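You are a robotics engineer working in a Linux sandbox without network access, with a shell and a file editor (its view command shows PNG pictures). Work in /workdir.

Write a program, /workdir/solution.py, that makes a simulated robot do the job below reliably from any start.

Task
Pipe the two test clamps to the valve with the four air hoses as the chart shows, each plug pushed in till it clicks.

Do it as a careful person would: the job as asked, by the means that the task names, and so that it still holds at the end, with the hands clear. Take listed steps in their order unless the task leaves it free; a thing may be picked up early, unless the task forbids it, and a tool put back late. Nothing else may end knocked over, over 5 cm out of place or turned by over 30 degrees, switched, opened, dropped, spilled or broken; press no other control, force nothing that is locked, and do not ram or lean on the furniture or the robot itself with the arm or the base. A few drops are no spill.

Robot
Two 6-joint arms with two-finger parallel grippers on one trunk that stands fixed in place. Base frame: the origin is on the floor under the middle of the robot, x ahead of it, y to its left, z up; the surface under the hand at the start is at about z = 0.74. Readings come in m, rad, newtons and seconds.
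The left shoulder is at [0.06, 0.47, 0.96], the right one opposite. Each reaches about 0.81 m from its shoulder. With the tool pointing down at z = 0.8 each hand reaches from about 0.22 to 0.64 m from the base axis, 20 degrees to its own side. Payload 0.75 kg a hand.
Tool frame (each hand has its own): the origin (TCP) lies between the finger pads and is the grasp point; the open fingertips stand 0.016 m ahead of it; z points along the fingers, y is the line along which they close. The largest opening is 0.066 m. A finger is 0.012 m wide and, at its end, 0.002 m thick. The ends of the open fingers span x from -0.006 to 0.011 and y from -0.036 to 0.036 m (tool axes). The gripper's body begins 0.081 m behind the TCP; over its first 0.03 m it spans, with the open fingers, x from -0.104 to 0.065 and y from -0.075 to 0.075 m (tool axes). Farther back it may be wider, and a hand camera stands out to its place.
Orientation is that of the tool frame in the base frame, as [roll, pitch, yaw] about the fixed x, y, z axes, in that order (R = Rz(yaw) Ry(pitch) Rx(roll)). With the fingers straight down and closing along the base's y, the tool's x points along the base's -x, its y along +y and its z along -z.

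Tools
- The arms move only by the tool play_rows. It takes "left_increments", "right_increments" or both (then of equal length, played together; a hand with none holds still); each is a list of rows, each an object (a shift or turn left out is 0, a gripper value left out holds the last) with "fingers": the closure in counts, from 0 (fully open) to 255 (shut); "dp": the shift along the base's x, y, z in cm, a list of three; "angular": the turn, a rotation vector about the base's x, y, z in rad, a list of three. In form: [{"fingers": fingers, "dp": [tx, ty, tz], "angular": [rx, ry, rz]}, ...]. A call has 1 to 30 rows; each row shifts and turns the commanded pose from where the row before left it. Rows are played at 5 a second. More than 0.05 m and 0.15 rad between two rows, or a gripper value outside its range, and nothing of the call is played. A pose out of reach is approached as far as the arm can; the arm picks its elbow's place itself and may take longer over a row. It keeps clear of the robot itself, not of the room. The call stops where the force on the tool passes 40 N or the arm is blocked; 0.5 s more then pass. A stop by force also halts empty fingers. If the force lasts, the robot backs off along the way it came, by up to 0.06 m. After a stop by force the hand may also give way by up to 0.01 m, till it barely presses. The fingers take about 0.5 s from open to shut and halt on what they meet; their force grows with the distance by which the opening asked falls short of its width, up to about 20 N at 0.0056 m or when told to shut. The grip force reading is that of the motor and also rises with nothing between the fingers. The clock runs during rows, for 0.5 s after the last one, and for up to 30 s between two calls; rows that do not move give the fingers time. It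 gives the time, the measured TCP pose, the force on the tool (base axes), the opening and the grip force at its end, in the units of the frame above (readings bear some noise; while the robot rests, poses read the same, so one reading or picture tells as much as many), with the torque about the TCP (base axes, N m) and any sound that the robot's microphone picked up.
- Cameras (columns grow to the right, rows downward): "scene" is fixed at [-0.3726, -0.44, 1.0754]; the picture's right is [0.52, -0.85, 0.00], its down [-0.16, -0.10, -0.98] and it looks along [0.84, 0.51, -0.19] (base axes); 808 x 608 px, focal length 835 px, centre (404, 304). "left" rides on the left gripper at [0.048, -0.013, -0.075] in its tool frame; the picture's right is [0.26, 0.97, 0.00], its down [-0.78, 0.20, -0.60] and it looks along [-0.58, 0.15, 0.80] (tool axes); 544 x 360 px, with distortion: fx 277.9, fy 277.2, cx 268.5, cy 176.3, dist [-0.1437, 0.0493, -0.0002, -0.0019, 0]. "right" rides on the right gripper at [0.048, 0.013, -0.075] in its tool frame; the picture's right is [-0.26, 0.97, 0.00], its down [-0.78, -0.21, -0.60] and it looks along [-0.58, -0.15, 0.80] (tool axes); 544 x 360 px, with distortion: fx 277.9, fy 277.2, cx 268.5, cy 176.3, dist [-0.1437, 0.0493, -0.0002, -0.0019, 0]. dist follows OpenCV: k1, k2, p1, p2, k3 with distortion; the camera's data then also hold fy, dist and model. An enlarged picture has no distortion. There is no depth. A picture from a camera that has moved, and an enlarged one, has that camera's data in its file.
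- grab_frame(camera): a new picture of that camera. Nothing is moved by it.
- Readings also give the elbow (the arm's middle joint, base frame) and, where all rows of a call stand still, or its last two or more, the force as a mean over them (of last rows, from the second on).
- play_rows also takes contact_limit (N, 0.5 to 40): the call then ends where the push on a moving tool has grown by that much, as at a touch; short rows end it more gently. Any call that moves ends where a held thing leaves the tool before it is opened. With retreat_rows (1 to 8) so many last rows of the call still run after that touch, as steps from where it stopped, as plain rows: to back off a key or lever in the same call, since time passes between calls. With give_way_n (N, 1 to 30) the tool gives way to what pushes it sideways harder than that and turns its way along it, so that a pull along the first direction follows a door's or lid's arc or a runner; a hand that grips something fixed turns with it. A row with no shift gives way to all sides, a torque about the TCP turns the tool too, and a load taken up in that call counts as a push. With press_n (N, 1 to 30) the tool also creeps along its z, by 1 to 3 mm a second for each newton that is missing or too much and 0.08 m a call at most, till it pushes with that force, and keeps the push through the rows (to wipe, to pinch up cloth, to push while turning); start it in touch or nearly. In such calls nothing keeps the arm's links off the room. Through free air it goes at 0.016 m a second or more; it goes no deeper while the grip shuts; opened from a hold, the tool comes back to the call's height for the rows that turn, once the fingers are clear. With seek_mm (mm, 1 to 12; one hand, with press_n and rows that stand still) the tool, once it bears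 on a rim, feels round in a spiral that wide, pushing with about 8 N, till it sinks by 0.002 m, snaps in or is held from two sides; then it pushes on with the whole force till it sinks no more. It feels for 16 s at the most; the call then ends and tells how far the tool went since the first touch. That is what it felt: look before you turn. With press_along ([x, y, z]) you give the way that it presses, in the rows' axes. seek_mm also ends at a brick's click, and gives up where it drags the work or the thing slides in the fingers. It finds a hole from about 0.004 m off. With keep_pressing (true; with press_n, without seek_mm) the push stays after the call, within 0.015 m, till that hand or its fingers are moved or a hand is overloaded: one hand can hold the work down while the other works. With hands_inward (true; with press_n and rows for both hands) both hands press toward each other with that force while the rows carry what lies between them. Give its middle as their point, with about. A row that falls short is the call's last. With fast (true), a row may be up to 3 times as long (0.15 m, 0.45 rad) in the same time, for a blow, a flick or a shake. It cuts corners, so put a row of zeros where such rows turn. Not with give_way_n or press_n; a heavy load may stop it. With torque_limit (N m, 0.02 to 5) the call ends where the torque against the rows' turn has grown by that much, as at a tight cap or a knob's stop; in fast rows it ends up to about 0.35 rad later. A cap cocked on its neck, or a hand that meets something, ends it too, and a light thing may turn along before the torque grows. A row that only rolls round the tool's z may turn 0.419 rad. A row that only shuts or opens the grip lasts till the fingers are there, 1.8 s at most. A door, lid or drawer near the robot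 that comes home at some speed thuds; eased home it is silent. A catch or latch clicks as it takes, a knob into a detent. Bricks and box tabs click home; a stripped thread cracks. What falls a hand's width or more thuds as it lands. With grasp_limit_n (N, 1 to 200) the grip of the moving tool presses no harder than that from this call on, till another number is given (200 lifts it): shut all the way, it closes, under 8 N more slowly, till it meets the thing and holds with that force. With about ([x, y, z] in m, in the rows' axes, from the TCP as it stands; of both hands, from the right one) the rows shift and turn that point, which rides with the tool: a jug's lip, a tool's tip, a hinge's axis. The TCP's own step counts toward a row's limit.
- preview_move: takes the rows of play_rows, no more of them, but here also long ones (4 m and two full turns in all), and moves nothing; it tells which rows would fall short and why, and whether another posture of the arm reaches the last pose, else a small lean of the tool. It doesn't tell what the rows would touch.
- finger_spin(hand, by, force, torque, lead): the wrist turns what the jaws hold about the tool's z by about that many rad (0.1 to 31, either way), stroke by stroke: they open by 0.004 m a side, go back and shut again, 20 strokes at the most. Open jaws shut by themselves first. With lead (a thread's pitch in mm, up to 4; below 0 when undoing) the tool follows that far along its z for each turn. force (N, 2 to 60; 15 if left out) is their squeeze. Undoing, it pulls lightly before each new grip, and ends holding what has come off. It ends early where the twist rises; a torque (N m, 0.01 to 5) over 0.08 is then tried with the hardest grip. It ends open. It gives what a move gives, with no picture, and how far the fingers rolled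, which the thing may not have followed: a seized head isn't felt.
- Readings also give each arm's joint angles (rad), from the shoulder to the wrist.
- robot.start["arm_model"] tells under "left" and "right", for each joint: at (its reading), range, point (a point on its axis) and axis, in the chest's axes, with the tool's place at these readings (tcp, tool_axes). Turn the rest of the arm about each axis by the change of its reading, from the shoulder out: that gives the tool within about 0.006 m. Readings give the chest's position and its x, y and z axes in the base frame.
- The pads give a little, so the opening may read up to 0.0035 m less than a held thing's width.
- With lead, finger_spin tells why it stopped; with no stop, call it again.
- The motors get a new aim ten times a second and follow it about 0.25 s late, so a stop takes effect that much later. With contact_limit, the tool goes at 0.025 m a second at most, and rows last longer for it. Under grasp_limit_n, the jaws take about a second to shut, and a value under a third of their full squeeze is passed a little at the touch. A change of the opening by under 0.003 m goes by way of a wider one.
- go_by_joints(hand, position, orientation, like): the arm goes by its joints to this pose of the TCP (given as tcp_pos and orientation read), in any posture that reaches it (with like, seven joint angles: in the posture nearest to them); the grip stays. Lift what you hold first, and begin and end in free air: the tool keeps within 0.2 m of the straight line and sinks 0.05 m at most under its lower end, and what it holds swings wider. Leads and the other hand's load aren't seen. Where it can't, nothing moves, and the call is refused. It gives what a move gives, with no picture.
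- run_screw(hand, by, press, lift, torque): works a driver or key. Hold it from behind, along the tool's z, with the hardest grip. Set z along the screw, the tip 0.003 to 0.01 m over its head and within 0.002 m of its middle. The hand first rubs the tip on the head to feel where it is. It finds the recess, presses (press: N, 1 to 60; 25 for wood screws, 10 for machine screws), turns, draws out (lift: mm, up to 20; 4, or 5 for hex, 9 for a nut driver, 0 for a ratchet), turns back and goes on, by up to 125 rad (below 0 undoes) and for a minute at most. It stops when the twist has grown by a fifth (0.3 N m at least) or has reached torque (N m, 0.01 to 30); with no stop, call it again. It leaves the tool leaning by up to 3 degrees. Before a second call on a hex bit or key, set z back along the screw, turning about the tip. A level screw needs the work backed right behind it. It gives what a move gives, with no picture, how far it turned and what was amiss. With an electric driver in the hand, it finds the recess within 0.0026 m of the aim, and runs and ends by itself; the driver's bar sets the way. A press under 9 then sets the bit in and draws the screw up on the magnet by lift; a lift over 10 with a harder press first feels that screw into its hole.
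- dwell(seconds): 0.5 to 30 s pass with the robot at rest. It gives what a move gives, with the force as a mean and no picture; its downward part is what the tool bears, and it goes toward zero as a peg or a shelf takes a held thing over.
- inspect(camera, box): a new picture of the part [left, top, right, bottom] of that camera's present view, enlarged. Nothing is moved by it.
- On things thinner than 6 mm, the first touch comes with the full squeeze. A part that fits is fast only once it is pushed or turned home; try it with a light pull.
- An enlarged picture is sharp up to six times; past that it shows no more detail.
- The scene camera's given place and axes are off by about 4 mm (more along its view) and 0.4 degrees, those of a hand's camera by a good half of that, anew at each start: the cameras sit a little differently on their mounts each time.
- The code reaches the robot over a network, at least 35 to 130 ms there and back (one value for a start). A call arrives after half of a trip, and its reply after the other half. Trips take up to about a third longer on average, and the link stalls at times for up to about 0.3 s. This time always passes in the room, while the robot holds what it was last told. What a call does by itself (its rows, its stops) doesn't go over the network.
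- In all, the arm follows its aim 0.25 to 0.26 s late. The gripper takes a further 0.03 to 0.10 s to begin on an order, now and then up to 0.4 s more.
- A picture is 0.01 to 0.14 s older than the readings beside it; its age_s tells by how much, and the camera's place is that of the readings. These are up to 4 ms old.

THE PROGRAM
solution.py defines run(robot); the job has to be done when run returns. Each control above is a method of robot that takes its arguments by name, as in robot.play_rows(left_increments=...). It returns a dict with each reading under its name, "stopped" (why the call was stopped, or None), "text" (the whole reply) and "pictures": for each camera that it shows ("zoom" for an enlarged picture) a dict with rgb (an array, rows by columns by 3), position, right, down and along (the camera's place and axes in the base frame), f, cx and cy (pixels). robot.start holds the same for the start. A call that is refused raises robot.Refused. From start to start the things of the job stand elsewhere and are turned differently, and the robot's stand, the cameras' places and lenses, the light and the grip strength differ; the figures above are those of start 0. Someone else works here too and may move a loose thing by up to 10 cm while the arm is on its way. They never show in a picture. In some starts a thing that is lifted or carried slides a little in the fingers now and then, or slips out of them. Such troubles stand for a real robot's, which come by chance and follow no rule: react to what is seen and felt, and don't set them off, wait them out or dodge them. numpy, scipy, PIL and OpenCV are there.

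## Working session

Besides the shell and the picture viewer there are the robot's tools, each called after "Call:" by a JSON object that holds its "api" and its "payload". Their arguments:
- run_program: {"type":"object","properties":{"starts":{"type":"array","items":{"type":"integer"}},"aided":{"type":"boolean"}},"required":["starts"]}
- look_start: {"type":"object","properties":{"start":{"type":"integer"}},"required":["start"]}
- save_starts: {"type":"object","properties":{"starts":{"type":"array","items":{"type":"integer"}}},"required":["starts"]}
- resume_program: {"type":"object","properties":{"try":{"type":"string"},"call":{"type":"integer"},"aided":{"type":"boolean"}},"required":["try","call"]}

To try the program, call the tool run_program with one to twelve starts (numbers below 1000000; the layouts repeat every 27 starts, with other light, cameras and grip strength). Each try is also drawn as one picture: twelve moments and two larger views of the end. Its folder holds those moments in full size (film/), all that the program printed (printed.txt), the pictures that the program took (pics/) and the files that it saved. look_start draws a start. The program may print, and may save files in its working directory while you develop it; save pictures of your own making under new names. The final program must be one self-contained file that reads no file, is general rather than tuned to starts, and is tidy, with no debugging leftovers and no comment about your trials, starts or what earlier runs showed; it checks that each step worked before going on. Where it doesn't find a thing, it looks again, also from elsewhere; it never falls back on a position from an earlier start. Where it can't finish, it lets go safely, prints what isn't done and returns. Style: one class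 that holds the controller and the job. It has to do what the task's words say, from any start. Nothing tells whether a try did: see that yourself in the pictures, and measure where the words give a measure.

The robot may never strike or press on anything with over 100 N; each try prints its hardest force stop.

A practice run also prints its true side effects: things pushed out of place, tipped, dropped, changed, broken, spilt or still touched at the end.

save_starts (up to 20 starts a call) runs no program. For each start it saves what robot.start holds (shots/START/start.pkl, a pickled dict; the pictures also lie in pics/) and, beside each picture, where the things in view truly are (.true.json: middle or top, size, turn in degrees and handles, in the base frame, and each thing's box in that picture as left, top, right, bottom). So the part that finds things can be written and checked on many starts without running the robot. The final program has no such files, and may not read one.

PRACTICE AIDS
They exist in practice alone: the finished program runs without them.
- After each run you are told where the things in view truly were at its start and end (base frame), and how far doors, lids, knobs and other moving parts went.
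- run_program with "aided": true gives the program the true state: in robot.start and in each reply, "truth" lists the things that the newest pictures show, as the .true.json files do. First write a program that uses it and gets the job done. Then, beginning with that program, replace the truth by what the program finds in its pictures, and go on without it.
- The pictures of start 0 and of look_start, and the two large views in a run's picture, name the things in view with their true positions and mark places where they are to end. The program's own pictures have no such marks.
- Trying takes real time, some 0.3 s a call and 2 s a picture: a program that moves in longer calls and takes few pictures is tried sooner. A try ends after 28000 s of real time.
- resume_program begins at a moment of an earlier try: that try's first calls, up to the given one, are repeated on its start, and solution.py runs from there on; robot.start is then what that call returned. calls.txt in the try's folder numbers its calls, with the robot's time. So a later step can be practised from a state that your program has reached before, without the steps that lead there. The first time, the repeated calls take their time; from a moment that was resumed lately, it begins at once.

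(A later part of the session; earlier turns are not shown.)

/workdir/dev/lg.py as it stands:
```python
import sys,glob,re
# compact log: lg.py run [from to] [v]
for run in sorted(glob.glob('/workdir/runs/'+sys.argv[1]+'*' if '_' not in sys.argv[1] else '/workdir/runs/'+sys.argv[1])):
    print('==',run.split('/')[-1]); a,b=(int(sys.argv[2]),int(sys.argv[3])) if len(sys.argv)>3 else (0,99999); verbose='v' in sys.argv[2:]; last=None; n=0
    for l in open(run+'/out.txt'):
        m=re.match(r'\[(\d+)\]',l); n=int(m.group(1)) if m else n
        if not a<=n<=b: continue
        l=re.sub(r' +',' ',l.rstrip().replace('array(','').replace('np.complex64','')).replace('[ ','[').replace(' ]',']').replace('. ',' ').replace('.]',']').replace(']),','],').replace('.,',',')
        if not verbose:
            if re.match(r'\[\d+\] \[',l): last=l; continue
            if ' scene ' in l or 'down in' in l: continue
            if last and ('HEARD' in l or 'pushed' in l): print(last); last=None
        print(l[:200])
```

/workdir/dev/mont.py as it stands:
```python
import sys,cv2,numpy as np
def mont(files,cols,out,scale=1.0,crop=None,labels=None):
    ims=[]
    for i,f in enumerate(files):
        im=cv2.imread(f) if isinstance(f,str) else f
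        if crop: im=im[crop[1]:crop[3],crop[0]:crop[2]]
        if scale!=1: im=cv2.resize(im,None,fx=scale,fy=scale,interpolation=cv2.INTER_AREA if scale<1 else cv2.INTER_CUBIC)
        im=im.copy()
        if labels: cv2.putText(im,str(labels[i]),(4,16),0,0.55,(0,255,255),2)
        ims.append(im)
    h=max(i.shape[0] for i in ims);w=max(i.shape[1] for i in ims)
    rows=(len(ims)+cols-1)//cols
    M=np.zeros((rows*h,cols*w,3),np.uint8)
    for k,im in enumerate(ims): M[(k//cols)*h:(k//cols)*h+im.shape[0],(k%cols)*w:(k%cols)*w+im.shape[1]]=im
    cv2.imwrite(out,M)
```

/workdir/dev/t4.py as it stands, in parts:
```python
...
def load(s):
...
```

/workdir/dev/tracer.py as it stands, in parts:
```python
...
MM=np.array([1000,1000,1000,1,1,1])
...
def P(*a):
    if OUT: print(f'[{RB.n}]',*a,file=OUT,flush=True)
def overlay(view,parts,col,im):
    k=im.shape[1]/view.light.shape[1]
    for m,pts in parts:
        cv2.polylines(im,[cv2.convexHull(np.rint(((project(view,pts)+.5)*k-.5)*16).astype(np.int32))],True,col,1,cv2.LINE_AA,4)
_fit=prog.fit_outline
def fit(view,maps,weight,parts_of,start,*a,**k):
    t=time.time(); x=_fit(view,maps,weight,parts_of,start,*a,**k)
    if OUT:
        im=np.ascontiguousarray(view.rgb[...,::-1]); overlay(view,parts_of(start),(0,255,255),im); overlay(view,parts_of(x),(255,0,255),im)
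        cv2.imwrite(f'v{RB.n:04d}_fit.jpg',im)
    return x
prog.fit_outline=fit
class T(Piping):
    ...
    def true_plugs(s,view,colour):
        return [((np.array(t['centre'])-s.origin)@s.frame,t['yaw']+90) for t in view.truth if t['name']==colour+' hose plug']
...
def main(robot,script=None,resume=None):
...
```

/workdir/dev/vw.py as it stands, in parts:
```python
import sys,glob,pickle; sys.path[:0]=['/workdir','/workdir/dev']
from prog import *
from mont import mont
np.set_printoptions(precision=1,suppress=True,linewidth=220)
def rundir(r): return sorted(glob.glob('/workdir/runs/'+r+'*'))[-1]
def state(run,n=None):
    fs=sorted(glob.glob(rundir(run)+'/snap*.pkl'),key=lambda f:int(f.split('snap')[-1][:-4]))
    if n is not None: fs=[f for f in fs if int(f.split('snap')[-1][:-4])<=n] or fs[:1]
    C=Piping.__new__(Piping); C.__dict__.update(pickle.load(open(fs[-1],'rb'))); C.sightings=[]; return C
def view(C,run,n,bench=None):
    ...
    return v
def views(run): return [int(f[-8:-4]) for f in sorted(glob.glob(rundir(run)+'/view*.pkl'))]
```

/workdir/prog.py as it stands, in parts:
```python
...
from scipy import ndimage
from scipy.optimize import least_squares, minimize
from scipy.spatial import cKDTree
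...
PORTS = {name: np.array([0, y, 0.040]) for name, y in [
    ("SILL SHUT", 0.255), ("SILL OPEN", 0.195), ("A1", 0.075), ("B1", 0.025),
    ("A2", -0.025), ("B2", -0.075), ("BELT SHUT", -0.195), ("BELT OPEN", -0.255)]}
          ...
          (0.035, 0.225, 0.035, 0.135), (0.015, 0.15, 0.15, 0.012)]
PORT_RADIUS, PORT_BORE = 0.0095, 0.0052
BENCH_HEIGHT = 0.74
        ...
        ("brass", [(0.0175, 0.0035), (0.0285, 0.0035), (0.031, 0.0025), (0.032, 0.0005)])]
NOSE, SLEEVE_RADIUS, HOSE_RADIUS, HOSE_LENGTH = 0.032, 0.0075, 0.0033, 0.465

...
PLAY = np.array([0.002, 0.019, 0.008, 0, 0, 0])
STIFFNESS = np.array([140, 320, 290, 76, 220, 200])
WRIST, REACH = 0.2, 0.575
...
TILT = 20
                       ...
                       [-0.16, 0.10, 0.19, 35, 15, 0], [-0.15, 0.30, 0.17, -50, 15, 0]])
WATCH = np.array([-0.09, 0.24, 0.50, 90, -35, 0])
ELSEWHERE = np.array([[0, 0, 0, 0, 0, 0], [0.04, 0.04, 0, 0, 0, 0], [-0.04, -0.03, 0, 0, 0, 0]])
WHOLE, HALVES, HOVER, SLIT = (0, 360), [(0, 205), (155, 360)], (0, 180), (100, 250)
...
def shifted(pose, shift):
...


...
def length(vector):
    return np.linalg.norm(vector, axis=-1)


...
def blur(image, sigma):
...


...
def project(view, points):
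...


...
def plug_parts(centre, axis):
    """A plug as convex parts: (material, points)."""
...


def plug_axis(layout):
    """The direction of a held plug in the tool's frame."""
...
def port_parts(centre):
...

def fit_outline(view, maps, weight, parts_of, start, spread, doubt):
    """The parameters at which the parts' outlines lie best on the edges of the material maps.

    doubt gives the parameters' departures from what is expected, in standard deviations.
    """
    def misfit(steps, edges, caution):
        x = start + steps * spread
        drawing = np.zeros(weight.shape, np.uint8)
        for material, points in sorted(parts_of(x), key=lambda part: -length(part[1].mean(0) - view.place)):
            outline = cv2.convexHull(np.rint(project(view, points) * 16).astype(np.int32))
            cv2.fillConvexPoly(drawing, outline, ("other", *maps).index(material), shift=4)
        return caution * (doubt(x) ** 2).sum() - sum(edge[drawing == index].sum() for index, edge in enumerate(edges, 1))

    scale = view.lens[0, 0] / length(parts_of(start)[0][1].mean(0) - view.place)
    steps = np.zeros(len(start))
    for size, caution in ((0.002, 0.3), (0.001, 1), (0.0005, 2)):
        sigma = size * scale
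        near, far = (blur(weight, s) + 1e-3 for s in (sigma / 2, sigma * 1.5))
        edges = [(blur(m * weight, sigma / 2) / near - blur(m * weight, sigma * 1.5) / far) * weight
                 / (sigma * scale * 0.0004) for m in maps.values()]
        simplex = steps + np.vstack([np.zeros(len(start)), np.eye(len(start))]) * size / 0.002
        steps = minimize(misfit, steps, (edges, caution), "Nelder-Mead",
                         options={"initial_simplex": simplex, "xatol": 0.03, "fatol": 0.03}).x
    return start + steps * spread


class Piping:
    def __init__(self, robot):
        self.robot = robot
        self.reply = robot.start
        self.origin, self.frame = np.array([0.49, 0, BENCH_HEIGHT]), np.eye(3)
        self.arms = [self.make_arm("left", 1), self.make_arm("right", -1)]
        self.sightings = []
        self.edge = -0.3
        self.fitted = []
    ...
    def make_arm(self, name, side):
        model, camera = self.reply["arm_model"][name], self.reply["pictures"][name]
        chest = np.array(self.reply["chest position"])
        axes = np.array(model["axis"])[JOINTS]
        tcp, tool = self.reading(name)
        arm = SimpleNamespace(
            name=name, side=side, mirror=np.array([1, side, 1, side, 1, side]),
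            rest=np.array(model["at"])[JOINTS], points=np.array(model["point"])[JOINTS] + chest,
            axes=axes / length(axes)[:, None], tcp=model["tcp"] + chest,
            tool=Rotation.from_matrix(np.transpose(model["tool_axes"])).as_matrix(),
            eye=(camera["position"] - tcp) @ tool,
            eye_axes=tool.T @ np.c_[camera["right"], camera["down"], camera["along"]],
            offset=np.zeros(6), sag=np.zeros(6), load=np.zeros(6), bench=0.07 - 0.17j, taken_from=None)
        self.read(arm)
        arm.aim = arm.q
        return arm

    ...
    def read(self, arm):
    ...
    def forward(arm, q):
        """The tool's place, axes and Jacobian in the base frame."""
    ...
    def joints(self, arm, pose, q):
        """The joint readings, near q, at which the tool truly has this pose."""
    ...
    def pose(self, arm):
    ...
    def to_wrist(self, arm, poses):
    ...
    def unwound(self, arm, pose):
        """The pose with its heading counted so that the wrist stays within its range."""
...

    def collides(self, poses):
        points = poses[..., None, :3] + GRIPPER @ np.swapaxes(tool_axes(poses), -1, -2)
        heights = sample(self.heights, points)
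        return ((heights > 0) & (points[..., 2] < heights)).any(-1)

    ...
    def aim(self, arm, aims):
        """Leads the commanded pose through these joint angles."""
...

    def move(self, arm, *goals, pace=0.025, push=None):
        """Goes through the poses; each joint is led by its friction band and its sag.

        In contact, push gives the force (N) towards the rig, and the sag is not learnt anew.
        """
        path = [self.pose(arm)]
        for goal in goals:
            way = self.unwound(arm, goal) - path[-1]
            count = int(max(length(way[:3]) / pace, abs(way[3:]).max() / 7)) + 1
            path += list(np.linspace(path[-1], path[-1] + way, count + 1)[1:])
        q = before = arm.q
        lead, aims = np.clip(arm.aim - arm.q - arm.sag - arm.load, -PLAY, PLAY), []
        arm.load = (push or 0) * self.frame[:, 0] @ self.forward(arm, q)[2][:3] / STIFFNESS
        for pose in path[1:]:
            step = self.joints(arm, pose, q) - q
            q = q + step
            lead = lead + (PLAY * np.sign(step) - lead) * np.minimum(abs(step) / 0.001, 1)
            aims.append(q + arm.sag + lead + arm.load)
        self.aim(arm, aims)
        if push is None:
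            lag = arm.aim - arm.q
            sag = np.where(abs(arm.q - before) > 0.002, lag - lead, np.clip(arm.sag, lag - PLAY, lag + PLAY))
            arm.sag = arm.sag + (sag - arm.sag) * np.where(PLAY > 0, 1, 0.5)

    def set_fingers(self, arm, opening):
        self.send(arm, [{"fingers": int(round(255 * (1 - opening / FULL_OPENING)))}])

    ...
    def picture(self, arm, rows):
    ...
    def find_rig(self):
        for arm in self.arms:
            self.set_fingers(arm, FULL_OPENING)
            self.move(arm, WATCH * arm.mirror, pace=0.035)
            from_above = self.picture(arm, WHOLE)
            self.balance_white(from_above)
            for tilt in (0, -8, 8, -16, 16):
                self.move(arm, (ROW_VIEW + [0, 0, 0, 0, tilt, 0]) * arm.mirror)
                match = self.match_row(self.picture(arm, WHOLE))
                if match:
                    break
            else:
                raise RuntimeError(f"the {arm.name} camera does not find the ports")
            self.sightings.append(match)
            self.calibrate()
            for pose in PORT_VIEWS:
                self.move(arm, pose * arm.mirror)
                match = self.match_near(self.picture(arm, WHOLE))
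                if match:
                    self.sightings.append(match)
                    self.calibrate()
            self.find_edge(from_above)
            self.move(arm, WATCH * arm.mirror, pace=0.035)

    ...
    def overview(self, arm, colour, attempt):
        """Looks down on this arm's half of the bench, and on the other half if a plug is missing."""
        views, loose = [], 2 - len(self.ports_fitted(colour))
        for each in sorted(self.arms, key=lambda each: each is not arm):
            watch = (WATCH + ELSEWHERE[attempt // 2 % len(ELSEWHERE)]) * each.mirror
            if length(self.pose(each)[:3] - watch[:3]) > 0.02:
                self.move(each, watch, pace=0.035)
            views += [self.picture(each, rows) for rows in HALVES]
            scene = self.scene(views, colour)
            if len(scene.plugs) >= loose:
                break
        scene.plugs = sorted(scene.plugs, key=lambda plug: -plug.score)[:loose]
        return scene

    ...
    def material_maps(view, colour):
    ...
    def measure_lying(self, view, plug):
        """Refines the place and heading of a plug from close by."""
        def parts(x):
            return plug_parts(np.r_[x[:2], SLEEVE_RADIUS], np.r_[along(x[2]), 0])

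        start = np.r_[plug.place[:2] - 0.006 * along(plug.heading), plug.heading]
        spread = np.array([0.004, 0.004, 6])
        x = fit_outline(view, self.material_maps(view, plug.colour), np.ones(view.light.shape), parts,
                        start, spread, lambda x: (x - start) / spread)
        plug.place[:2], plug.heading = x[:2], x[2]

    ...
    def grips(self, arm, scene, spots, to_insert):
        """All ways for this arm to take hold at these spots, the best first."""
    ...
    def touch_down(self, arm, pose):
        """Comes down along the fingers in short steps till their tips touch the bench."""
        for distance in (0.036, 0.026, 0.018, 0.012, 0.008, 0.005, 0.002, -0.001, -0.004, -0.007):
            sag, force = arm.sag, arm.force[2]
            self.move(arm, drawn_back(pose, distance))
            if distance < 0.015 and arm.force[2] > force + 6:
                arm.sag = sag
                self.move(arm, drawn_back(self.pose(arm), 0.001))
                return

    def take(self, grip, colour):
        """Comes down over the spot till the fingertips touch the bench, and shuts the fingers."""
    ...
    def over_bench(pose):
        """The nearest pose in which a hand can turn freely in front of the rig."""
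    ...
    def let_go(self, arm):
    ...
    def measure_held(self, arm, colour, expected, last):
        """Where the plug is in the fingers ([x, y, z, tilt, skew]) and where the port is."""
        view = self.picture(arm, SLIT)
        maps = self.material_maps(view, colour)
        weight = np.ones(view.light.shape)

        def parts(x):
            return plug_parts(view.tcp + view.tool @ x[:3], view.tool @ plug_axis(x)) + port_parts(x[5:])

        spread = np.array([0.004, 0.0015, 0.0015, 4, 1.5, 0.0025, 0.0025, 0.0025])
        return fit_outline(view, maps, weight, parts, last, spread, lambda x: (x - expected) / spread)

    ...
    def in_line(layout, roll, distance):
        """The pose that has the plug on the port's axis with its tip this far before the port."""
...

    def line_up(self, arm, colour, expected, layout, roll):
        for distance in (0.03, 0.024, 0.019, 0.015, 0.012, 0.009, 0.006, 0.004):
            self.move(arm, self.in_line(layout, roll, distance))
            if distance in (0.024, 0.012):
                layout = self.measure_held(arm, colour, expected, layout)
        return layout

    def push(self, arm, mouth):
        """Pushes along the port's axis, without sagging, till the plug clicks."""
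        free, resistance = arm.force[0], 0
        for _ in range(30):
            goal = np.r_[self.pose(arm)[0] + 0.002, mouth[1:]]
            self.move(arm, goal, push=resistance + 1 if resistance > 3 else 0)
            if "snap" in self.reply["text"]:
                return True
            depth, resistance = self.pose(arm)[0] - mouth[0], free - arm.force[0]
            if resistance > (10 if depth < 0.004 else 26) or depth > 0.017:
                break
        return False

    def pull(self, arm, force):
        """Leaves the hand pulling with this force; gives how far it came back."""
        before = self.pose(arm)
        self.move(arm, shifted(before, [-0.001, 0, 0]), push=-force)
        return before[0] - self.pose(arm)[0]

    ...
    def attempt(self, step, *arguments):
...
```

View /workdir/tmp/p1.png

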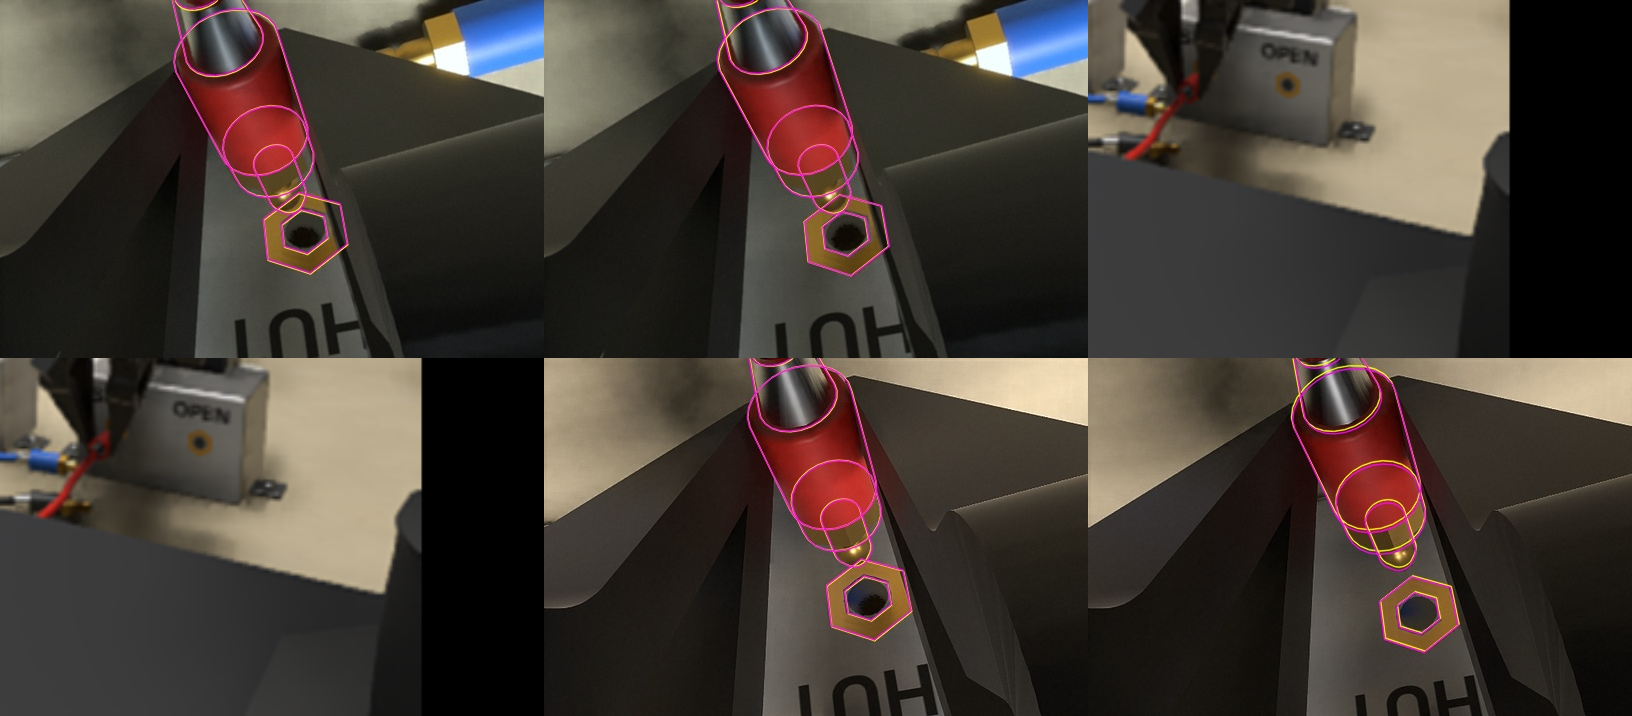

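```bash
cd /workdir && python3 - <<'E'
s=open('prog.py').read()
a=s.index("def fit_outline"); b=s.index("class Piping")
s=s[:a]+'''def outline(view, parts):
    """Points on the visible borders of the materials, as blends of the parts' points.

    Gives their blends, their outward normals in the picture and their materials.
    """
    pixels = project(view, np.concatenate([points for _, points in parts]))
    firsts = np.cumsum([0] + [len(points) for _, points in parts])
    drawing = np.zeros(view.light.shape, np.uint8)
    blends, normals, materials = [], [], []
    for index in np.argsort([-length(points.mean(0) - view.place) for _, points in parts]):
        material, own = MATERIALS.index(parts[index][0]), pixels[firsts[index]:firsts[index + 1]]
        hull = firsts[index] + cv2.convexHull(own.astype(np.float32), returnPoints=False).ravel()
        cv2.fillConvexPoly(drawing, np.rint(pixels[hull]).astype(np.int32), material)
        for a, b in zip(hull, np.roll(hull, -1)):
            side = pixels[b] - pixels[a]
            count = int(length(side) / 2) + 1
            for share, sign in product((np.arange(count) + 0.5) / count, (1, -1)):
                blends.append(np.bincount([a, b], [1 - share, share], len(pixels)))
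                normals.append(sign * side[::-1] * [1, -1] / length(side))
    blends, normals = np.array(blends), np.array(normals)
    inside, outside = (ndimage.map_coordinates(drawing, (blends @ pixels + reach * normals).T[::-1], order=0, cval=9)
                       for reach in (-2, 2))
    visible = (inside != outside) & (inside > 0) & (np.maximum(inside, outside) < 9)
    return blends[visible], normals[visible], inside[visible]


def fit_outline(view, maps, parts_of, x, expected, spread):
    """The parameters, near the expected ones, at which the parts' outlines lie on the materials' edges.

    Also gives the share of the outline that was found.
    """
    def pixels_of(x):
        return project(view, np.concatenate([points for _, points in parts_of(x)]))

    scale = view.lens[0, 0] / length(parts_of(x)[0][1].mean(0) - view.place)
    maps = np.stack([blur(maps[name], 0.7) for name in MATERIALS[1:]])
    for reach in scale * np.geomspace(0.004, 0.0005, 14):
        blends, normals, materials = outline(view, parts_of(x))
        points = blends @ pixels_of(x)
        offsets = np.linspace(-2, 2, 33) * reach
        columns, rows = np.moveaxis(points[:, None] + offsets[:, None] * normals[:, None], -1, 0)
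        profiles = ndimage.map_coordinates(maps, [materials[:, None] - 1 + 0 * rows, rows, columns], order=1, mode="nearest")
        drops = np.maximum(-np.gradient(profiles, axis=1), 0) * np.exp(-(offsets / reach) ** 2 / 2)
        misses = drops ** 2 @ offsets / ((drops ** 2).sum(1) + 1e-9)
        trust = np.clip(drops.sum(1) * 3 - 0.3, 0, 1) / (1 + (2 * misses / reach) ** 2)
        slopes = np.array([((blends @ pixels_of(x + step) - points) * normals).sum(1)
                           for step in np.diag(spread) / 100]) * 100
        weighted = slopes * trust / (EDGE_NOISE * reach) ** 2
        x = x + spread * np.linalg.solve(weighted @ slopes.T + np.eye(len(x)), weighted @ misses + (expected - x) / spread)
    return x, trust.mean()


'''+s[b:]
s=s.replace('NOSE, SLEEVE_RADIUS,','MATERIALS = ["other", "sleeve", "brass"]\nEDGE_NOISE = 1.0\nNOSE, SLEEVE_RADIUS,',1)
s=s.replace('''        spread = np.array([0.004, 0.004, 6])
        x = fit_outline(view, self.material_maps(view, plug.colour), np.ones(view.light.shape), parts,
                        start, spread, lambda x: (x - start) / spread)''','''        x, _ = fit_outline(view, self.material_maps(view, plug.colour), parts, start, start, np.array([0.005, 0.005, 8]))''')
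s=s.replace('''        weight = np.ones(view.light.shape)

        def parts''','''
        def parts''')
s=s.replace('''        spread = np.array([0.004, 0.0015, 0.0015, 4, 1.5, 0.0025, 0.0025, 0.0025])
        return fit_outline(view, maps, weight, parts, last, spread, lambda x: (x - expected) / spread)''','''        spread = np.array([0.004, 0.0015, 0.001, 4, 1, 0.003, 0.003, 0.003])
        return fit_outline(view, maps, parts, last, expected, spread)[0]''')
s=s.replace("from scipy.optimize import least_squares, minimize","from scipy.optimize import least_squares")
open('prog.py','w').write(s)
s=open('dev/tracer.py').read()
s=s.replace("def fit(view,maps,weight,parts_of,start,*a,**k):\n    t=time.time(); x=_fit(view,maps,weight,parts_of,start,*a,**k)","def fit(view,maps,parts_of,start,*a,**k):\n    r=_fit(view,maps,parts_of,start,*a,**k); x=r[0]").replace("        cv2.imwrite(f'v{RB.n:04d}_fit.jpg',im)\n    return x","        cv2.putText(im,'%.2f'%r[1],(480,20),0,.6,(255,255,255),2); cv2.imwrite(f'v{RB.n:04d}_fit.jpg',im)\n    return r")
open('dev/tracer.py','w').write(s)
E
cd dev && cat > t7.py <<'E'
from vw import *
import tracer,prog,re,time
def cases(run):
    out=[]
    for d in sorted(glob.glob('/workdir/runs/'+run+'*')):
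        r=d.split('/')[-1]; cur=[]
        for l in open(d+'/out.txt'):
            m=re.search(r"ATTEMPT.*'(blue|black|red|green)', '([A-Z0-9 ]+)'",l)
            if m: col,port=m.groups()
            m=re.match(r"\[(\d+)\]   held",l)
            if m: cur.append(int(m.group(1)))
            m=re.search(r"push from.*mouth \[(.*?)\]",l)
            if m: mouth=np.array(m.group(1).split(),float); tr=[]
            m=re.match(r"\[\d+\]       \[(.*?)\] F \[(.*?)\]",l)
            if m and cur: tr.append(np.r_[np.array(m.group(1).split(),float)+mouth,np.array(m.group(2).split(),float)])
            if 'pushed' in l: out.append((r,col,port,cur,'True' in l,np.array(tr))); cur=[]
    return out
if __name__=='__main__':
  ims=[]
  for r,col,port,N,ok,tr in cases(sys.argv[1]):
    C=state(r,N[0]); x=e=np.r_[.002,0,.01,20,0,PORTS[port]]
    for n in N:
        v=view(C,r,n); C.picture=lambda *a: v; t=time.time(); x=C.measure_held(v.arm,col,e,x); m=C.in_line(x,tr[0,5].round(),0)
        print(r[-2:],v.arm.name[0],col[:5].ljust(5),n,x*[1e3,1e3,1e3,1,1,1e3,1e3,1e3],'end',(tr[-1,:3]-m[:3]*1000+[0,0,(x[3]-tr[-1,4])*.55]),ok)
    im=np.ascontiguousarray(v.rgb[...,::-1]); tracer.overlay(v,plug_parts(v.tcp+v.tool@x[:3],v.tool@plug_axis(x))+port_parts(x[5:]),(255,0,255),im); ims.append(im[:300,150:400])
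  print(time.time()-t); mont(ims,7,'../tmp/p1.png')
E
python3 t7.py 015
```

```text
t0 l black 52 [  0.9  -0.   10.1  21.1  -0.9  -0.1 194.2  40.5] end [15.8 -0.2  0.6] True
t0 l black 56 [  0.3  -0.6  10.5  23.3   0.6   0.1 194.1  40.4] end [16.6  0.2  1.8] True
t0 r red   101 [   3.    -1.6   10.1   19.9    0.3   -2.5 -193.1   41.9] end [ 0.5 -1.2 -2.4] False
t0 r red   105 [   2.8   -1.6   10.5   18.6    0.7   -3.  -193.    42. ] end [ 1.1 -1.2 -3.5] False
t0 r red   125 [   3.    -1.5   10.4   19.4    0.6   -3.3 -192.8   42.2] end [ 1.4  0.3 -2.2] False
t0 r red   129 [   2.9   -1.6   10.6   17.6    1.4   -2.3 -192.6   42.1] end [ 0.3  0.5 -3.2] False
t0 r red   138 [   3.1   -1.5   10.2   19.3    0.7   -3.1 -193.    42.3] end [ 1.2  0.3 -2.9] False
t0 r red   142 [   2.9   -1.6   10.6   17.7    1.    -3.4 -192.7   42.6] end [ 1.4  0.2 -4.4] False
t1 l black 59 [  2.    0.3  11.9  22.8   0.9   0.7 195.4  40.4] end [15.8  0.   0.9] True
t1 l black 63 [  3.5  -0.1  10.3  21.3   0.1   1.4 195.1  40.3] end [12.8 -0.5  1.1] True
t2 l black 53 [  2.9   2.1   9.7  21.4   0.7  -0.6 195.8  40.9] end [15.   0.6 -0.7] True
t2 l black 57 [  3.    2.1   9.8  19.6   0.   -1.  195.4  41.3] end [14.9  0.5 -2.2] True
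t2 r red   101 [   2.5    2.2    9.9   21.     0.4   -2.4 -194.3   42.3] end [ 9.7  0.6 -0.5] False
t2 r red   105 [   2.3    2.1   10.4   18.4    0.9   -2.  -194.4   41.9] end [ 9.1  0.9 -2.1] False
t2 r red   142 [   2.5    2.2    9.5   19.1    0.5   -2.5 -194.5   42.5] end [9.6 0.5 0. ] False
t2 r red   146 [   2.2    2.1   10.3   16.1    0.9   -1.8 -194.4   42.1] end [ 8.9  0.6 -1.8] False
t2 r red   183 [   2.3    2.2    9.3   16.8    0.6   -2.4 -194.5   42.5] end [10.9  1.1 -2.7] False
t2 r red   187 [   2.1    2.1    9.8   14.7    0.9   -2.  -194.3   42.3] end [10.4  1.  -4. ] False
t2 l blue  254 [ 2.4  2.1 11.6 17.5 -0.  -1.4 25.7 40.2] end [15.1  0.3 -2.1] True
t2 l blue  258 [ 2.2  2.1 11.7 15.8 -0.5 -0.8 25.5 40.1] end [14.3  0.1 -3. ] True
t3 l black 53 [  3.6   0.8   9.7  19.4   0.7  -4.2 196.   42.9] end [18.   1.7 -0.7] True
t3 l black 57 [  3.6   0.7  10.   17.1   0.6  -3.9 196.2  43. ] end [17.4  1.4 -2.2] True
t3 r red   117 [   2.7   -1.3   11.2   18.9    0.4   -1.4 -193.6   41.8] end [16.4  1.   0.1] True
t3 r red   121 [   2.6   -1.3   11.3   17.2    0.9   -1.5 -193.4   42.2] end [16.2  1.  -1.4] True
t3 l blue  164 [ 2.5  0.6  8.8 21.3  0.9 -2.8 26.2 42.6] end [ 7.6  1.4 -0.9] False
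t3 l blue  168 [ 2.6  0.6  8.7 20.1  0.3 -2.6 26.3 42.2] end [ 7.1  1.  -1.1] False
t3 l blue  205 [ 2.2  0.5  8.8 17.  -0.7 -1.9 26.2 42.3] end [15.2  1.1  0.9] True
t3 l blue  209 [ 2.3  0.6  8.7 15.5 -1.1 -2.3 26.5 42.4] end [15.3  0.6  0. ] True
0.49657320976257324
```

View /workdir/tmp/p1.png

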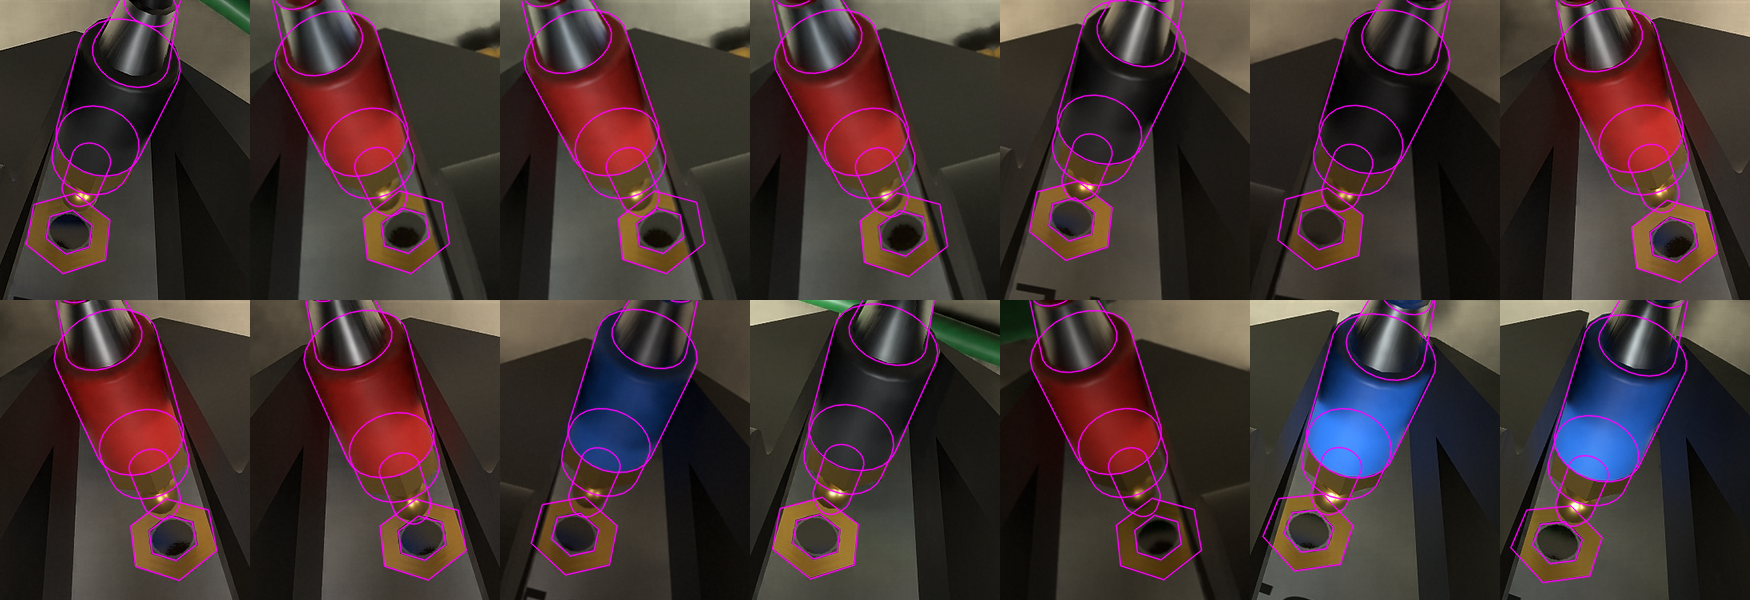

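```bash
cd /workdir && grep -h -A7 "pushed True" runs/015_start[23]/out.txt | grep "pull\|let go" | cut -c1-110; sed -n '86,96p' runs/015_start1/calls.txt | cut -c1-150; python3 dev/lg.py 015_start1 82 96 v | cut -c1-130; python3 - <<'E'
import sys; sys.path.insert(0,'/workdir/dev')
from vw import *
C=state('015_start1',95); print([(a.q.round(2).tolist(),C.pose(a).round(3).tolist()) for a in C.arms])
fs=sorted(glob.glob('runs/015_start1/film/*'));print(fs[-4:])
ims=[cv2.resize(cv2.imread(fs[i]),None,fx=.7,fy=.7) for i in (-4,-3)]
for s in (2,3):
    im=cv2.imread(sorted(glob.glob(f'runs/015_start{s}/film/*'))[11]); ims.append(cv2.resize(im[330:470,220:620],None,fx=2,fy=2,interpolation=cv2.INTER_CUBIC))
mont(ims,2,'tmp/p1.png')
E
```

```text
[70]   pull (0,) back 0.2 F [14.  -9.6 -6.1]
[71]   pull (8,) back 2.2 F [11.7 -2.2 -2.6]
[72]   pull (0,) back 1.9 F [ 7.6 -5.4 -1.5]
[72]   let go left [-22.7 193.9  50.6  -0.8  21.2   0. ] gap 13.5
[276]   pull (0,) back -0.2 F [ 7.7 -7.9 -0.2]
[277]   pull (8,) back 0.1 F [17.8 -7.7 -0.5]
[278]   pull (0,) back -0.1 F [ 7.8 -7.9 -1.5]
[278]   let go left [-19.4  24.8  50.5  -1.   18.1  -5.5] gap 13.8
[86]   pull (0,) back 0.3 F [12.2 -7.8 -4.4]
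[87]   pull (8,) back 2.9 F [15.6 -4.8 -4.3]
[88]   pull (0,) back 0.4 F [15.2 -6.8 -5.9]
[88]   let go left [-21.6 197.3  52.3  -1.4  18.9  -0.1] gap 13.7
[133]   pull (0,) back 0.2 F [ 1.7  0.6 -0.4]
[134]   pull (8,) back 0.2 F [ 9.3 -2.1 -1.9]
[135]   pull (0,) back 0.0 F [ 7.3  4.4 -5.1]
[135]   let go right [ -18.5 -191.5   53.6    0.6   18.5   -0.1] gap 13.7
[219]   pull (0,) back 0.1 F [ 12.3 -12.3  -1.9]
[220]   pull (8,) back 0.1 F [12.  -3.9 -3.4]
[221]   pull (0,) back 0.1 F [ 8.  -5.8 -4.4]
[221]   let go left [-19.4  28.9  51.6  -1.2  16.7 -10.1] gap 13.7
86 107.1 s play_rows
87 107.2 s inspect
88 107.2 s inspect
89 109.4 s play_rows
90 110.1 s play_rows
91 110.2 s inspect
92 110.2 s inspect
93 111.9 s play_rows
94 112.7 s play_rows
95 113.5 s play_rows
96 116.4 s play_rows
== 015_start1
[82] ATTEMPT direct ['right', 'red', 'BELT SHUT'] t 99
[85] scene red 2 [([-174, -176], -64, 1.81)] 2 | true [([-174, 280, 8], 79), ([-187, -187, 7], -77)]
[88] scene red 4 [([-174, -176], -64, 1.81), ([-174, 279], 76, 1.83)] 53 | true [([-174, 280, 8], 79), ([-187, -187, 7], -77)]
[88] RECOVER RuntimeError('skip')
[90] ATTEMPT direct ['left', 'blue', 'B1'] t 110
[92] scene blue 2 [([-79, 319], 88, 1.78)] 55 | true [([-78, 319, 7], 94), ([-55, -156, 7], -86)]
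[93] STOPPED stopped in row 3 (right hand): the arm was blocked (upper arm on something outside); the commanded pose is now the me
[93] RECOVER RuntimeError('the right arm was stopped: stopped in row 3 (right hand): the arm was blocked (upper arm on something o
[95] ATTEMPT direct ['right', 'green', 'A2'] t 114
[([0.13, 0.31, 0.62, 0.72, 2.02, 2.11], [-0.086, 0.24, 0.501, 91.093, -33.322, 0.312]), ([0.8, -0.63, 2.71, 0.33, 0.53, 1.48], [-0.333, -0.331, 0.189, -56.511, -14.891, 31.74])]
['runs/015_start1/film/08_90s.png', 'runs/015_start1/film/09_96s.png', 'runs/015_start1/film/10_109s.png', 'runs/015_start1/film/11_121s.png']
```

View /workdir/tmp/p1.png

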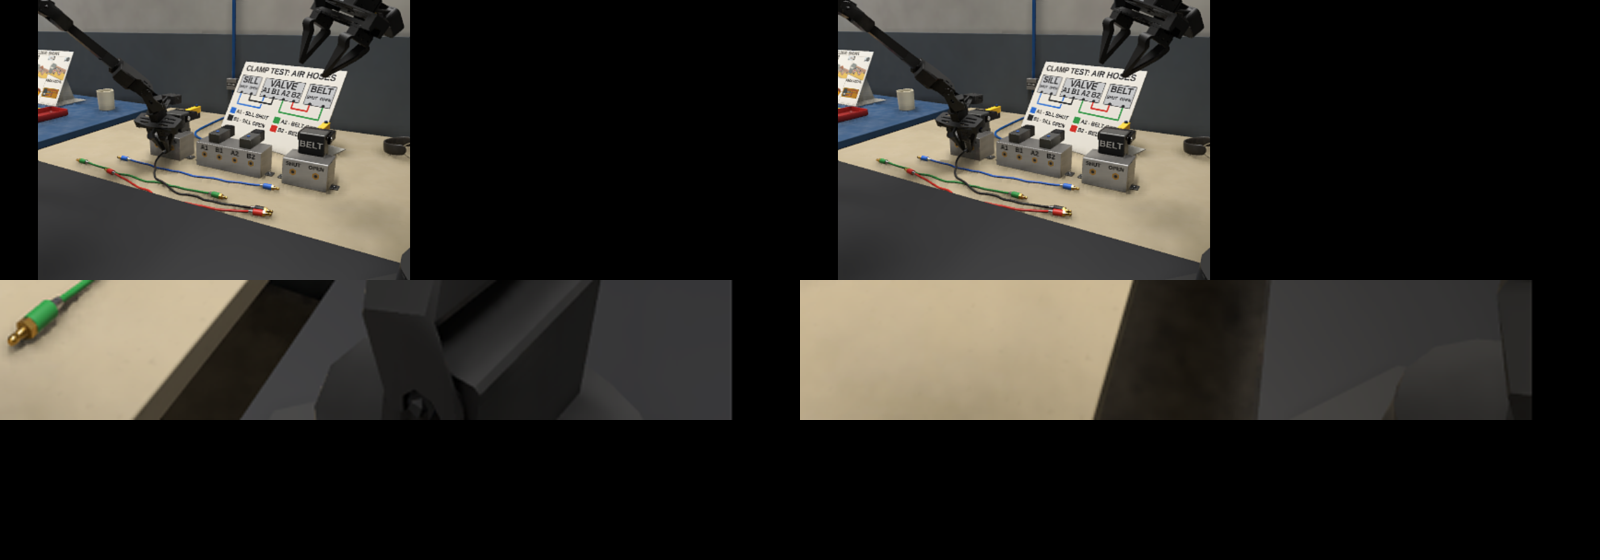

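```bash
cd /workdir/dev && python3 - <<'E'
from vw import *
st=pickle.load(open('/workdir/shots/1/start.pkl','rb')); print(np.round(st['arm_model']['right']['range'],2).tolist())
C=state('015_start1',95)
for n in views('015_start1'):
    v=view(C,'015_start1',n)
    if v.arm.name=='right': v.arm.q=v.q; print(n,np.round(v.q,2).tolist(),np.round(C.pose(v.arm),2).tolist())
for n in (28,82,90): a=state('015_start1',n).arms[1]; print(n,a.aim.round(2).tolist(),a.sag.round(3).tolist())
for a in C.arms:
  a.offset*=0; row=[]
  for x in (.435,.535):
    for y in (-.04,.05):
        C.origin=np.array([x,y,.74]); C.frame=np.eye(3); row.append(C.joints(a,WATCH*a.mirror,np.array([.1,.3,.6,.7,2,2.1])*[1,1,1,a.side,1,1]).round(2).tolist())
  print(a.name,row)
E
```

```text
[[-3.05, 3.05], [-1.82, 1.22], [0.0, 0.0], [0.03, 3.11], [-3.05, 3.05], [-1.83, 2.2], [-3.05, 3.05]]
17 [0.65, 0.63, 0.28, 0.43, 2.18, 1.86] [-0.15, -0.19, 0.42, -57.25, -19.27, 1.07]
19 [1.28, 0.39, 1.41, -0.89, 1.25, 1.28] [-0.2, -0.08, 0.28, 9.7, 50.05, -12.64]
21 [1.21, 0.22, 1.41, -0.71, 1.17, 1.14] [-0.19, -0.1, 0.34, 13.46, 46.26, -1.48]
23 [1.21, 0.3, 1.47, -0.83, 1.1, 1.35] [-0.18, -0.09, 0.3, 9.13, 49.43, -0.7]
25 [1.14, 0.27, 1.34, -0.36, 1.06, 0.86] [-0.2, -0.07, 0.32, 23.9, 35.61, 5.72]
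27 [0.87, 0.12, 1.88, -0.41, 0.9, 1.21] [-0.16, -0.24, 0.21, -5.02, 26.63, 4.98]
29 [0.94, 0.73, 1.04, -0.16, 1.15, 0.9] [-0.11, -0.07, 0.16, 5.81, 17.85, 4.98]
31 [0.99, 0.83, 0.66, 0.02, 1.76, 1.31] [-0.18, -0.07, 0.2, -19.25, -0.38, -3.95]
33 [0.84, -0.14, 2.54, -0.83, 0.27, 0.94] [-0.24, -0.3, 0.14, 37.98, 34.53, -5.03]
38 [0.44, -0.06, 1.64, 0.52, 1.59, 1.01] [-0.21, -0.3, 0.34, -36.72, -24.13, 13.82]
39 [0.44, -0.06, 1.64, 0.52, 1.59, 1.01] [-0.21, -0.3, 0.34, -36.73, -24.17, 13.83]
84 [0.79, -0.61, 2.69, 0.38, 0.58, 1.42] [-0.34, -0.33, 0.19, -55.1, -15.46, 29.23]
85 [0.79, -0.61, 2.69, 0.38, 0.58, 1.42] [-0.34, -0.33, 0.19, -55.11, -15.47, 29.23]
98 [-0.03, -0.74, 3.1, 1.75, 1.06, -0.16] [-0.33, -0.36, 0.21, -98.09, -62.84, 51.51]
99 [-0.03, -0.74, 3.1, 1.75, 1.06, -0.16] [-0.33, -0.36, 0.21, -98.09, -62.83, 51.51]
28 [-0.1, 0.58, -0.11, 1.5, 2.22, 1.83] [-0.277, 0.653, -1.116, 0.816, 0.176, 0.298]
82 [0.14, 1.31, -1.12, 1.49, 2.32, 2.7] [-0.306, 1.388, -2.776, 0.894, 0.451, 0.995]
90 [0.1, 1.79, -2.3, 1.5, 2.39, 3.24] [-0.687, 2.42, -4.975, 1.007, 1.129, 1.406]
left [[0.5, 0.01, 1.06, 0.54, 1.72, 2.25], [0.23, -0.11, 1.2, 0.62, 1.84, 2.03], [0.38, 0.55, 0.2, 0.64, 2.04, 2.35], [0.17, 0.31, 0.64, 0.67, 1.98, 2.08]]
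right [[0.26, -0.1, 1.19, 0.61, 1.82, 2.06], [0.53, 0.03, 1.04, 0.53, 1.72, 2.27], [0.19, 0.32, 0.62, 0.66, 1.98, 2.1], [0.41, 0.6, 0.12, 0.63, 2.06, 2.38]]
```

```bash
cd /workdir && python3 - <<'E'
s=open('prog.py').read()
s=s.replace("PORT_RADIUS, PORT_BORE = 0.0095, 0.0052","PORT_RADIUS, PORT_BORE = 0.0097, 0.0053")
a=s.index("    def move(self"); b=s.index("    def set_fingers")
s=s[:a]+'''    def move(self, arm, *goals, pace=0.025, learn=True):
        """Goes through the poses; each joint is led by its friction band and its sag."""
        path = [self.pose(arm)]
        for goal in goals:
            way = self.unwound(arm, goal) - path[-1]
            count = int(max(length(way[:3]) / pace, abs(way[3:]).max() / 7)) + 1
            path += list(np.linspace(path[-1], path[-1] + way, count + 1)[1:])
        q = before = arm.q
        lead, aims = np.clip(arm.aim - arm.q - arm.sag, -PLAY, PLAY), []
        for pose in path[1:]:
            step = self.joints(arm, self.within_reach(arm, pose), q) - q
            q = q + step
            lead = lead + (PLAY * np.sign(step) - lead) * np.minimum(abs(step) / 0.001, 1)
            aims.append(q + arm.sag + lead)
        self.aim(arm, aims)
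        if learn:
            lag = arm.aim - arm.q
            sag = np.where(abs(arm.q - before) > 0.002, lag - lead, np.clip(arm.sag, lag - PLAY, lag + PLAY))
            arm.sag = np.clip(arm.sag + (sag - arm.sag) * np.where(PLAY > 0, 1, 0.5), -0.04, 0.04)

    def press(self, arm, line, force):
        """Presses along a line parallel to x: towards the rig, or away from it with a force below 0."""
        q = self.joints(arm, np.r_[self.pose(arm)[0] + 0.001 * np.sign(force), line[1:]], arm.q)
        J, inwards = self.forward(arm, q)[2], np.r_[self.frame[:, 0], 0, 0, 0]
        lead = PLAY * np.clip(np.linalg.solve(J, inwards) * 2, -1, 1) * np.sign(force)
        self.aim(arm, [q + arm.sag + lead + force * inwards @ J / STIFFNESS])

'''+s[b:]
s=s.replace("load=np.zeros(6), ","")
s=s.replace('''    def collides(self''','''    def within_reach(self, arm, pose):
        wrist = self.to_wrist(arm, pose)
        return shifted(pose, wrist * (min(1, (REACH + 0.005) / length(wrist)) - 1))

    def collides(self''')
s=s.replace('''            sag, force = arm.sag, arm.force[2]
''','''            sag, force = arm.sag, arm.force[2]
''')
s=s.replace("self.move(arm, WATCH * arm.mirror, pace=0.035)","self.park(arm)")
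s=s.replace('''            watch = (WATCH + ELSEWHERE[attempt // 2 % len(ELSEWHERE)]) * each.mirror
            if length(self.pose(each)[:3] - watch[:3]) > 0.02:
                self.move(each, watch, pace=0.035)
''','''            self.park(each, attempt // 2)
''')
s=s.replace('''    def set_fingers(''','''    def park(self, arm, variant=0):
        """Lifts the hand clear, to where its camera overlooks this arm's half of the bench."""
        pose = (WATCH + ELSEWHERE[variant % len(ELSEWHERE)]) * arm.mirror
        pose[:2] -= [max(self.origin[0] - 0.47, 0), self.origin[1]]
        if length(self.pose(arm)[:3] - pose[:3]) > 0.02:
            self.move(arm, pose, pace=0.035)

    def set_fingers(''')
s=s.replace("WATCH = np.array([-0.09, 0.24, 0.50, 90, -35, 0])","WATCH = np.array([-0.09, 0.25, 0.49, 90, -35, 0])").replace("[0.04, 0.04, 0, 0, 0, 0], [-0.04, -0.03","[0.02, 0.05, 0, 0, 0, 0], [-0.04, -0.03")
a=s.index("    def line_up"); b=s.index("    def pull(")
s=s[:a]+'''    def line_up(self, arm, colour, expected, layout, roll):
        for distance in (0.033, 0.027, 0.022, 0.018, 0.014, 0.011, 0.008, 0.006, 0.004):
            self.move(arm, self.in_line(layout, roll, distance))
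            if distance in (0.027, 0.018):
                layout = self.measure_held(arm, colour, expected, layout)
        return layout

    def push(self, arm, mouth):
        """Pushes along the port's axis, ever harder, till the plug clicks."""
        free, force, depth = arm.force[0], 0, self.pose(arm)[0] - mouth[0]
        while depth < 0.019 and free - arm.force[0] < (10 if depth < 0.005 else 26):
            before = depth
            if force:
                self.press(arm, mouth, force)
            else:
                self.move(arm, shifted(mouth, [depth + 0.002, 0, 0]), learn=False)
            if "snap" in self.reply["text"]:
                return True
            depth = self.pose(arm)[0] - mouth[0]
            if depth - before < 0.001 or (not force and free - arm.force[0] > 3):
                force += 3
        return False

'''+s[b:]
open('prog.py','w').write(s)
E
cat > solution.py <<'E'
import sys; sys.path[:0]=['/workdir/dev']
import tracer
from tracer import *
def script(C):
    C.find_rig()
    def direct(arm,colour,name):
        scene=C.overview(arm,colour,0)
        end=max(scene.plugs,key=lambda p:p.place[1]*arm.side)
        C.take(C.grips(arm,scene,[end],True)[0],colour)
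        layout = expected = np.r_[0.002, 0, 0.01, TILT, 0, PORTS[name]]; roll=0
        C.move(arm, C.over_bench(C.pose(arm)), C.over_bench(C.in_line(layout, roll, 0.06)), C.in_line(layout, roll, 0.04))
        layout=C.line_up(arm,colour,expected,layout,roll); mouth=C.in_line(layout,roll,0)
        C.push(arm,mouth)
        def tr(f):
            v=C.picture(arm,(170,190)); v=v if C.true_plugs(v,colour) else C.picture(arm,SLIT)
            P('  force',f,((C.pose(arm)-mouth)*MM)[:3],'F',arm.force,'true',[t['centre'] for t in v.truth if t['name']==colour+' hose plug' and t['centre'][2]>.77])
        tr(0)
        for f in (12,1,-1,-3,-6,-9,-12,-15,-18,1,6,12,15,1):
            C.press(arm,mouth,f); tr(f)
        C.let_go(arm); tr(0)
    C.attempt(direct,C.arms[0],'black','SILL OPEN')
def run(robot): tracer.main(robot,script)
E
```

```text
(no output)
```

Call:
{"api": "run_program", "payload": {"starts": [1,2], "aided": true}}

```text
start 1: the program ran to its end; ended at 104 s after 108 calls; force stops 0; side effects: none; picture: runs/016_start1/film.png
truly, at the start (base frame, m): blue air hose middle [0.463, 0.145, 0.743]; blue hose plug middle [0.454, 0.383, 0.747], turned 4.0 degrees; blue hose plug middle [0.483, -0.092, 0.747], turned -176.0 degrees; black air hose middle [0.42, -0.08, 0.743]; black hose plug middle [0.425, 0.158, 0.747], turned 0.0 degrees; black hose plug middle [0.426, -0.318, 0.747], turned -180.0 degrees; green air hose middle [0.375, 0.213, 0.743]; green hose plug middle [0.374, 0.451, 0.747], turned 2.0 degrees; green hose plug middle [0.388, -0.024, 0.747], turned -178.0 degrees; red air hose middle [0.364, 0.012, 0.743]; red hose plug middle [0.351, 0.25, 0.747], turned 5.0 degrees; red hose plug middle [0.388, -0.225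, 0.747], turned -176.0 degrees
truly, at the end (base frame, m): blue air hose middle [0.463, 0.145, 0.743]; blue hose plug middle [0.454, 0.383, 0.748], turned 4.0 degrees; blue hose plug middle [0.483, -0.092, 0.748], turned -177.0 degrees; black air hose middle [0.374, 0.102, 0.746]; black hose plug middle [0.497, 0.289, 0.748], turned -48.0 degrees; black hose plug middle [0.359, -0.124, 0.747], turned -173.0 degrees; green air hose middle [0.375, 0.213, 0.743]; green hose plug middle [0.374, 0.451, 0.748], turned 2.0 degrees; green hose plug middle [0.388, -0.024, 0.748], turned -178.0 degrees; red air hose middle [0.331, 0.125, 0.743]; red hose plug middle [0.358, 0.36, 0.748], turned -9.0 degrees; red hose plug middle [0.343, -0.112, 0.747], turned -175.0 degrees
fitted 0

start 2: the program ran to its end; ended at 115 s after 109 calls; force stops 0; side effects: none; picture: runs/016_start2/film.png
truly, at the start (base frame, m): blue air hose middle [0.46, -0.048, 0.743]; blue hose plug middle [0.462, 0.19, 0.747], turned 1.0 degrees; blue hose plug middle [0.468, -0.286, 0.747], turned -179.0 degrees; black air hose middle [0.403, -0.021, 0.743]; black hose plug middle [0.416, 0.217, 0.747], turned -2.0 degrees; black hose plug middle [0.403, -0.259, 0.747], turned 178.0 degrees; green air hose middle [0.365, 0.105, 0.743]; green hose plug middle [0.382, 0.342, 0.747], turned -3.0 degrees; green hose plug middle [0.359, -0.133, 0.747], turned 177.0 degrees; red air hose middle [0.322, -0.042, 0.743]; red hose plug middle [0.331, 0.196, 0.747], turned -1.0 degrees; red hose plug middle [0.324, -0.28, 0.747], turned 179.0 degrees
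truly, at the end (base frame, m): blue air hose middle [0.46, -0.048, 0.743]; blue hose plug middle [0.462, 0.19, 0.747], turned 0.0 degrees; blue hose plug middle [0.468, -0.286, 0.748], turned -179.0 degrees; black air hose middle [0.395, 0.051, 0.75]; black hose plug middle [0.494, 0.258, 0.748], turned -33.0 degrees; black hose plug middle [0.39, -0.179, 0.748], turned -168.0 degrees; green air hose middle [0.364, 0.105, 0.743]; green hose plug middle [0.382, 0.342, 0.748], turned -3.0 degrees; green hose plug middle [0.359, -0.134, 0.748], turned 178.0 degrees; red air hose middle [0.322, -0.042, 0.743]; red hose plug middle [0.331, 0.196, 0.747], turned -1.0 degrees; red hose plug middle [0.324, -0.28, 0.747], turned 179.0 degrees; hose chart middle [0.858, 0.031, 0.873], turned -98.0 degrees
fitted 0
```

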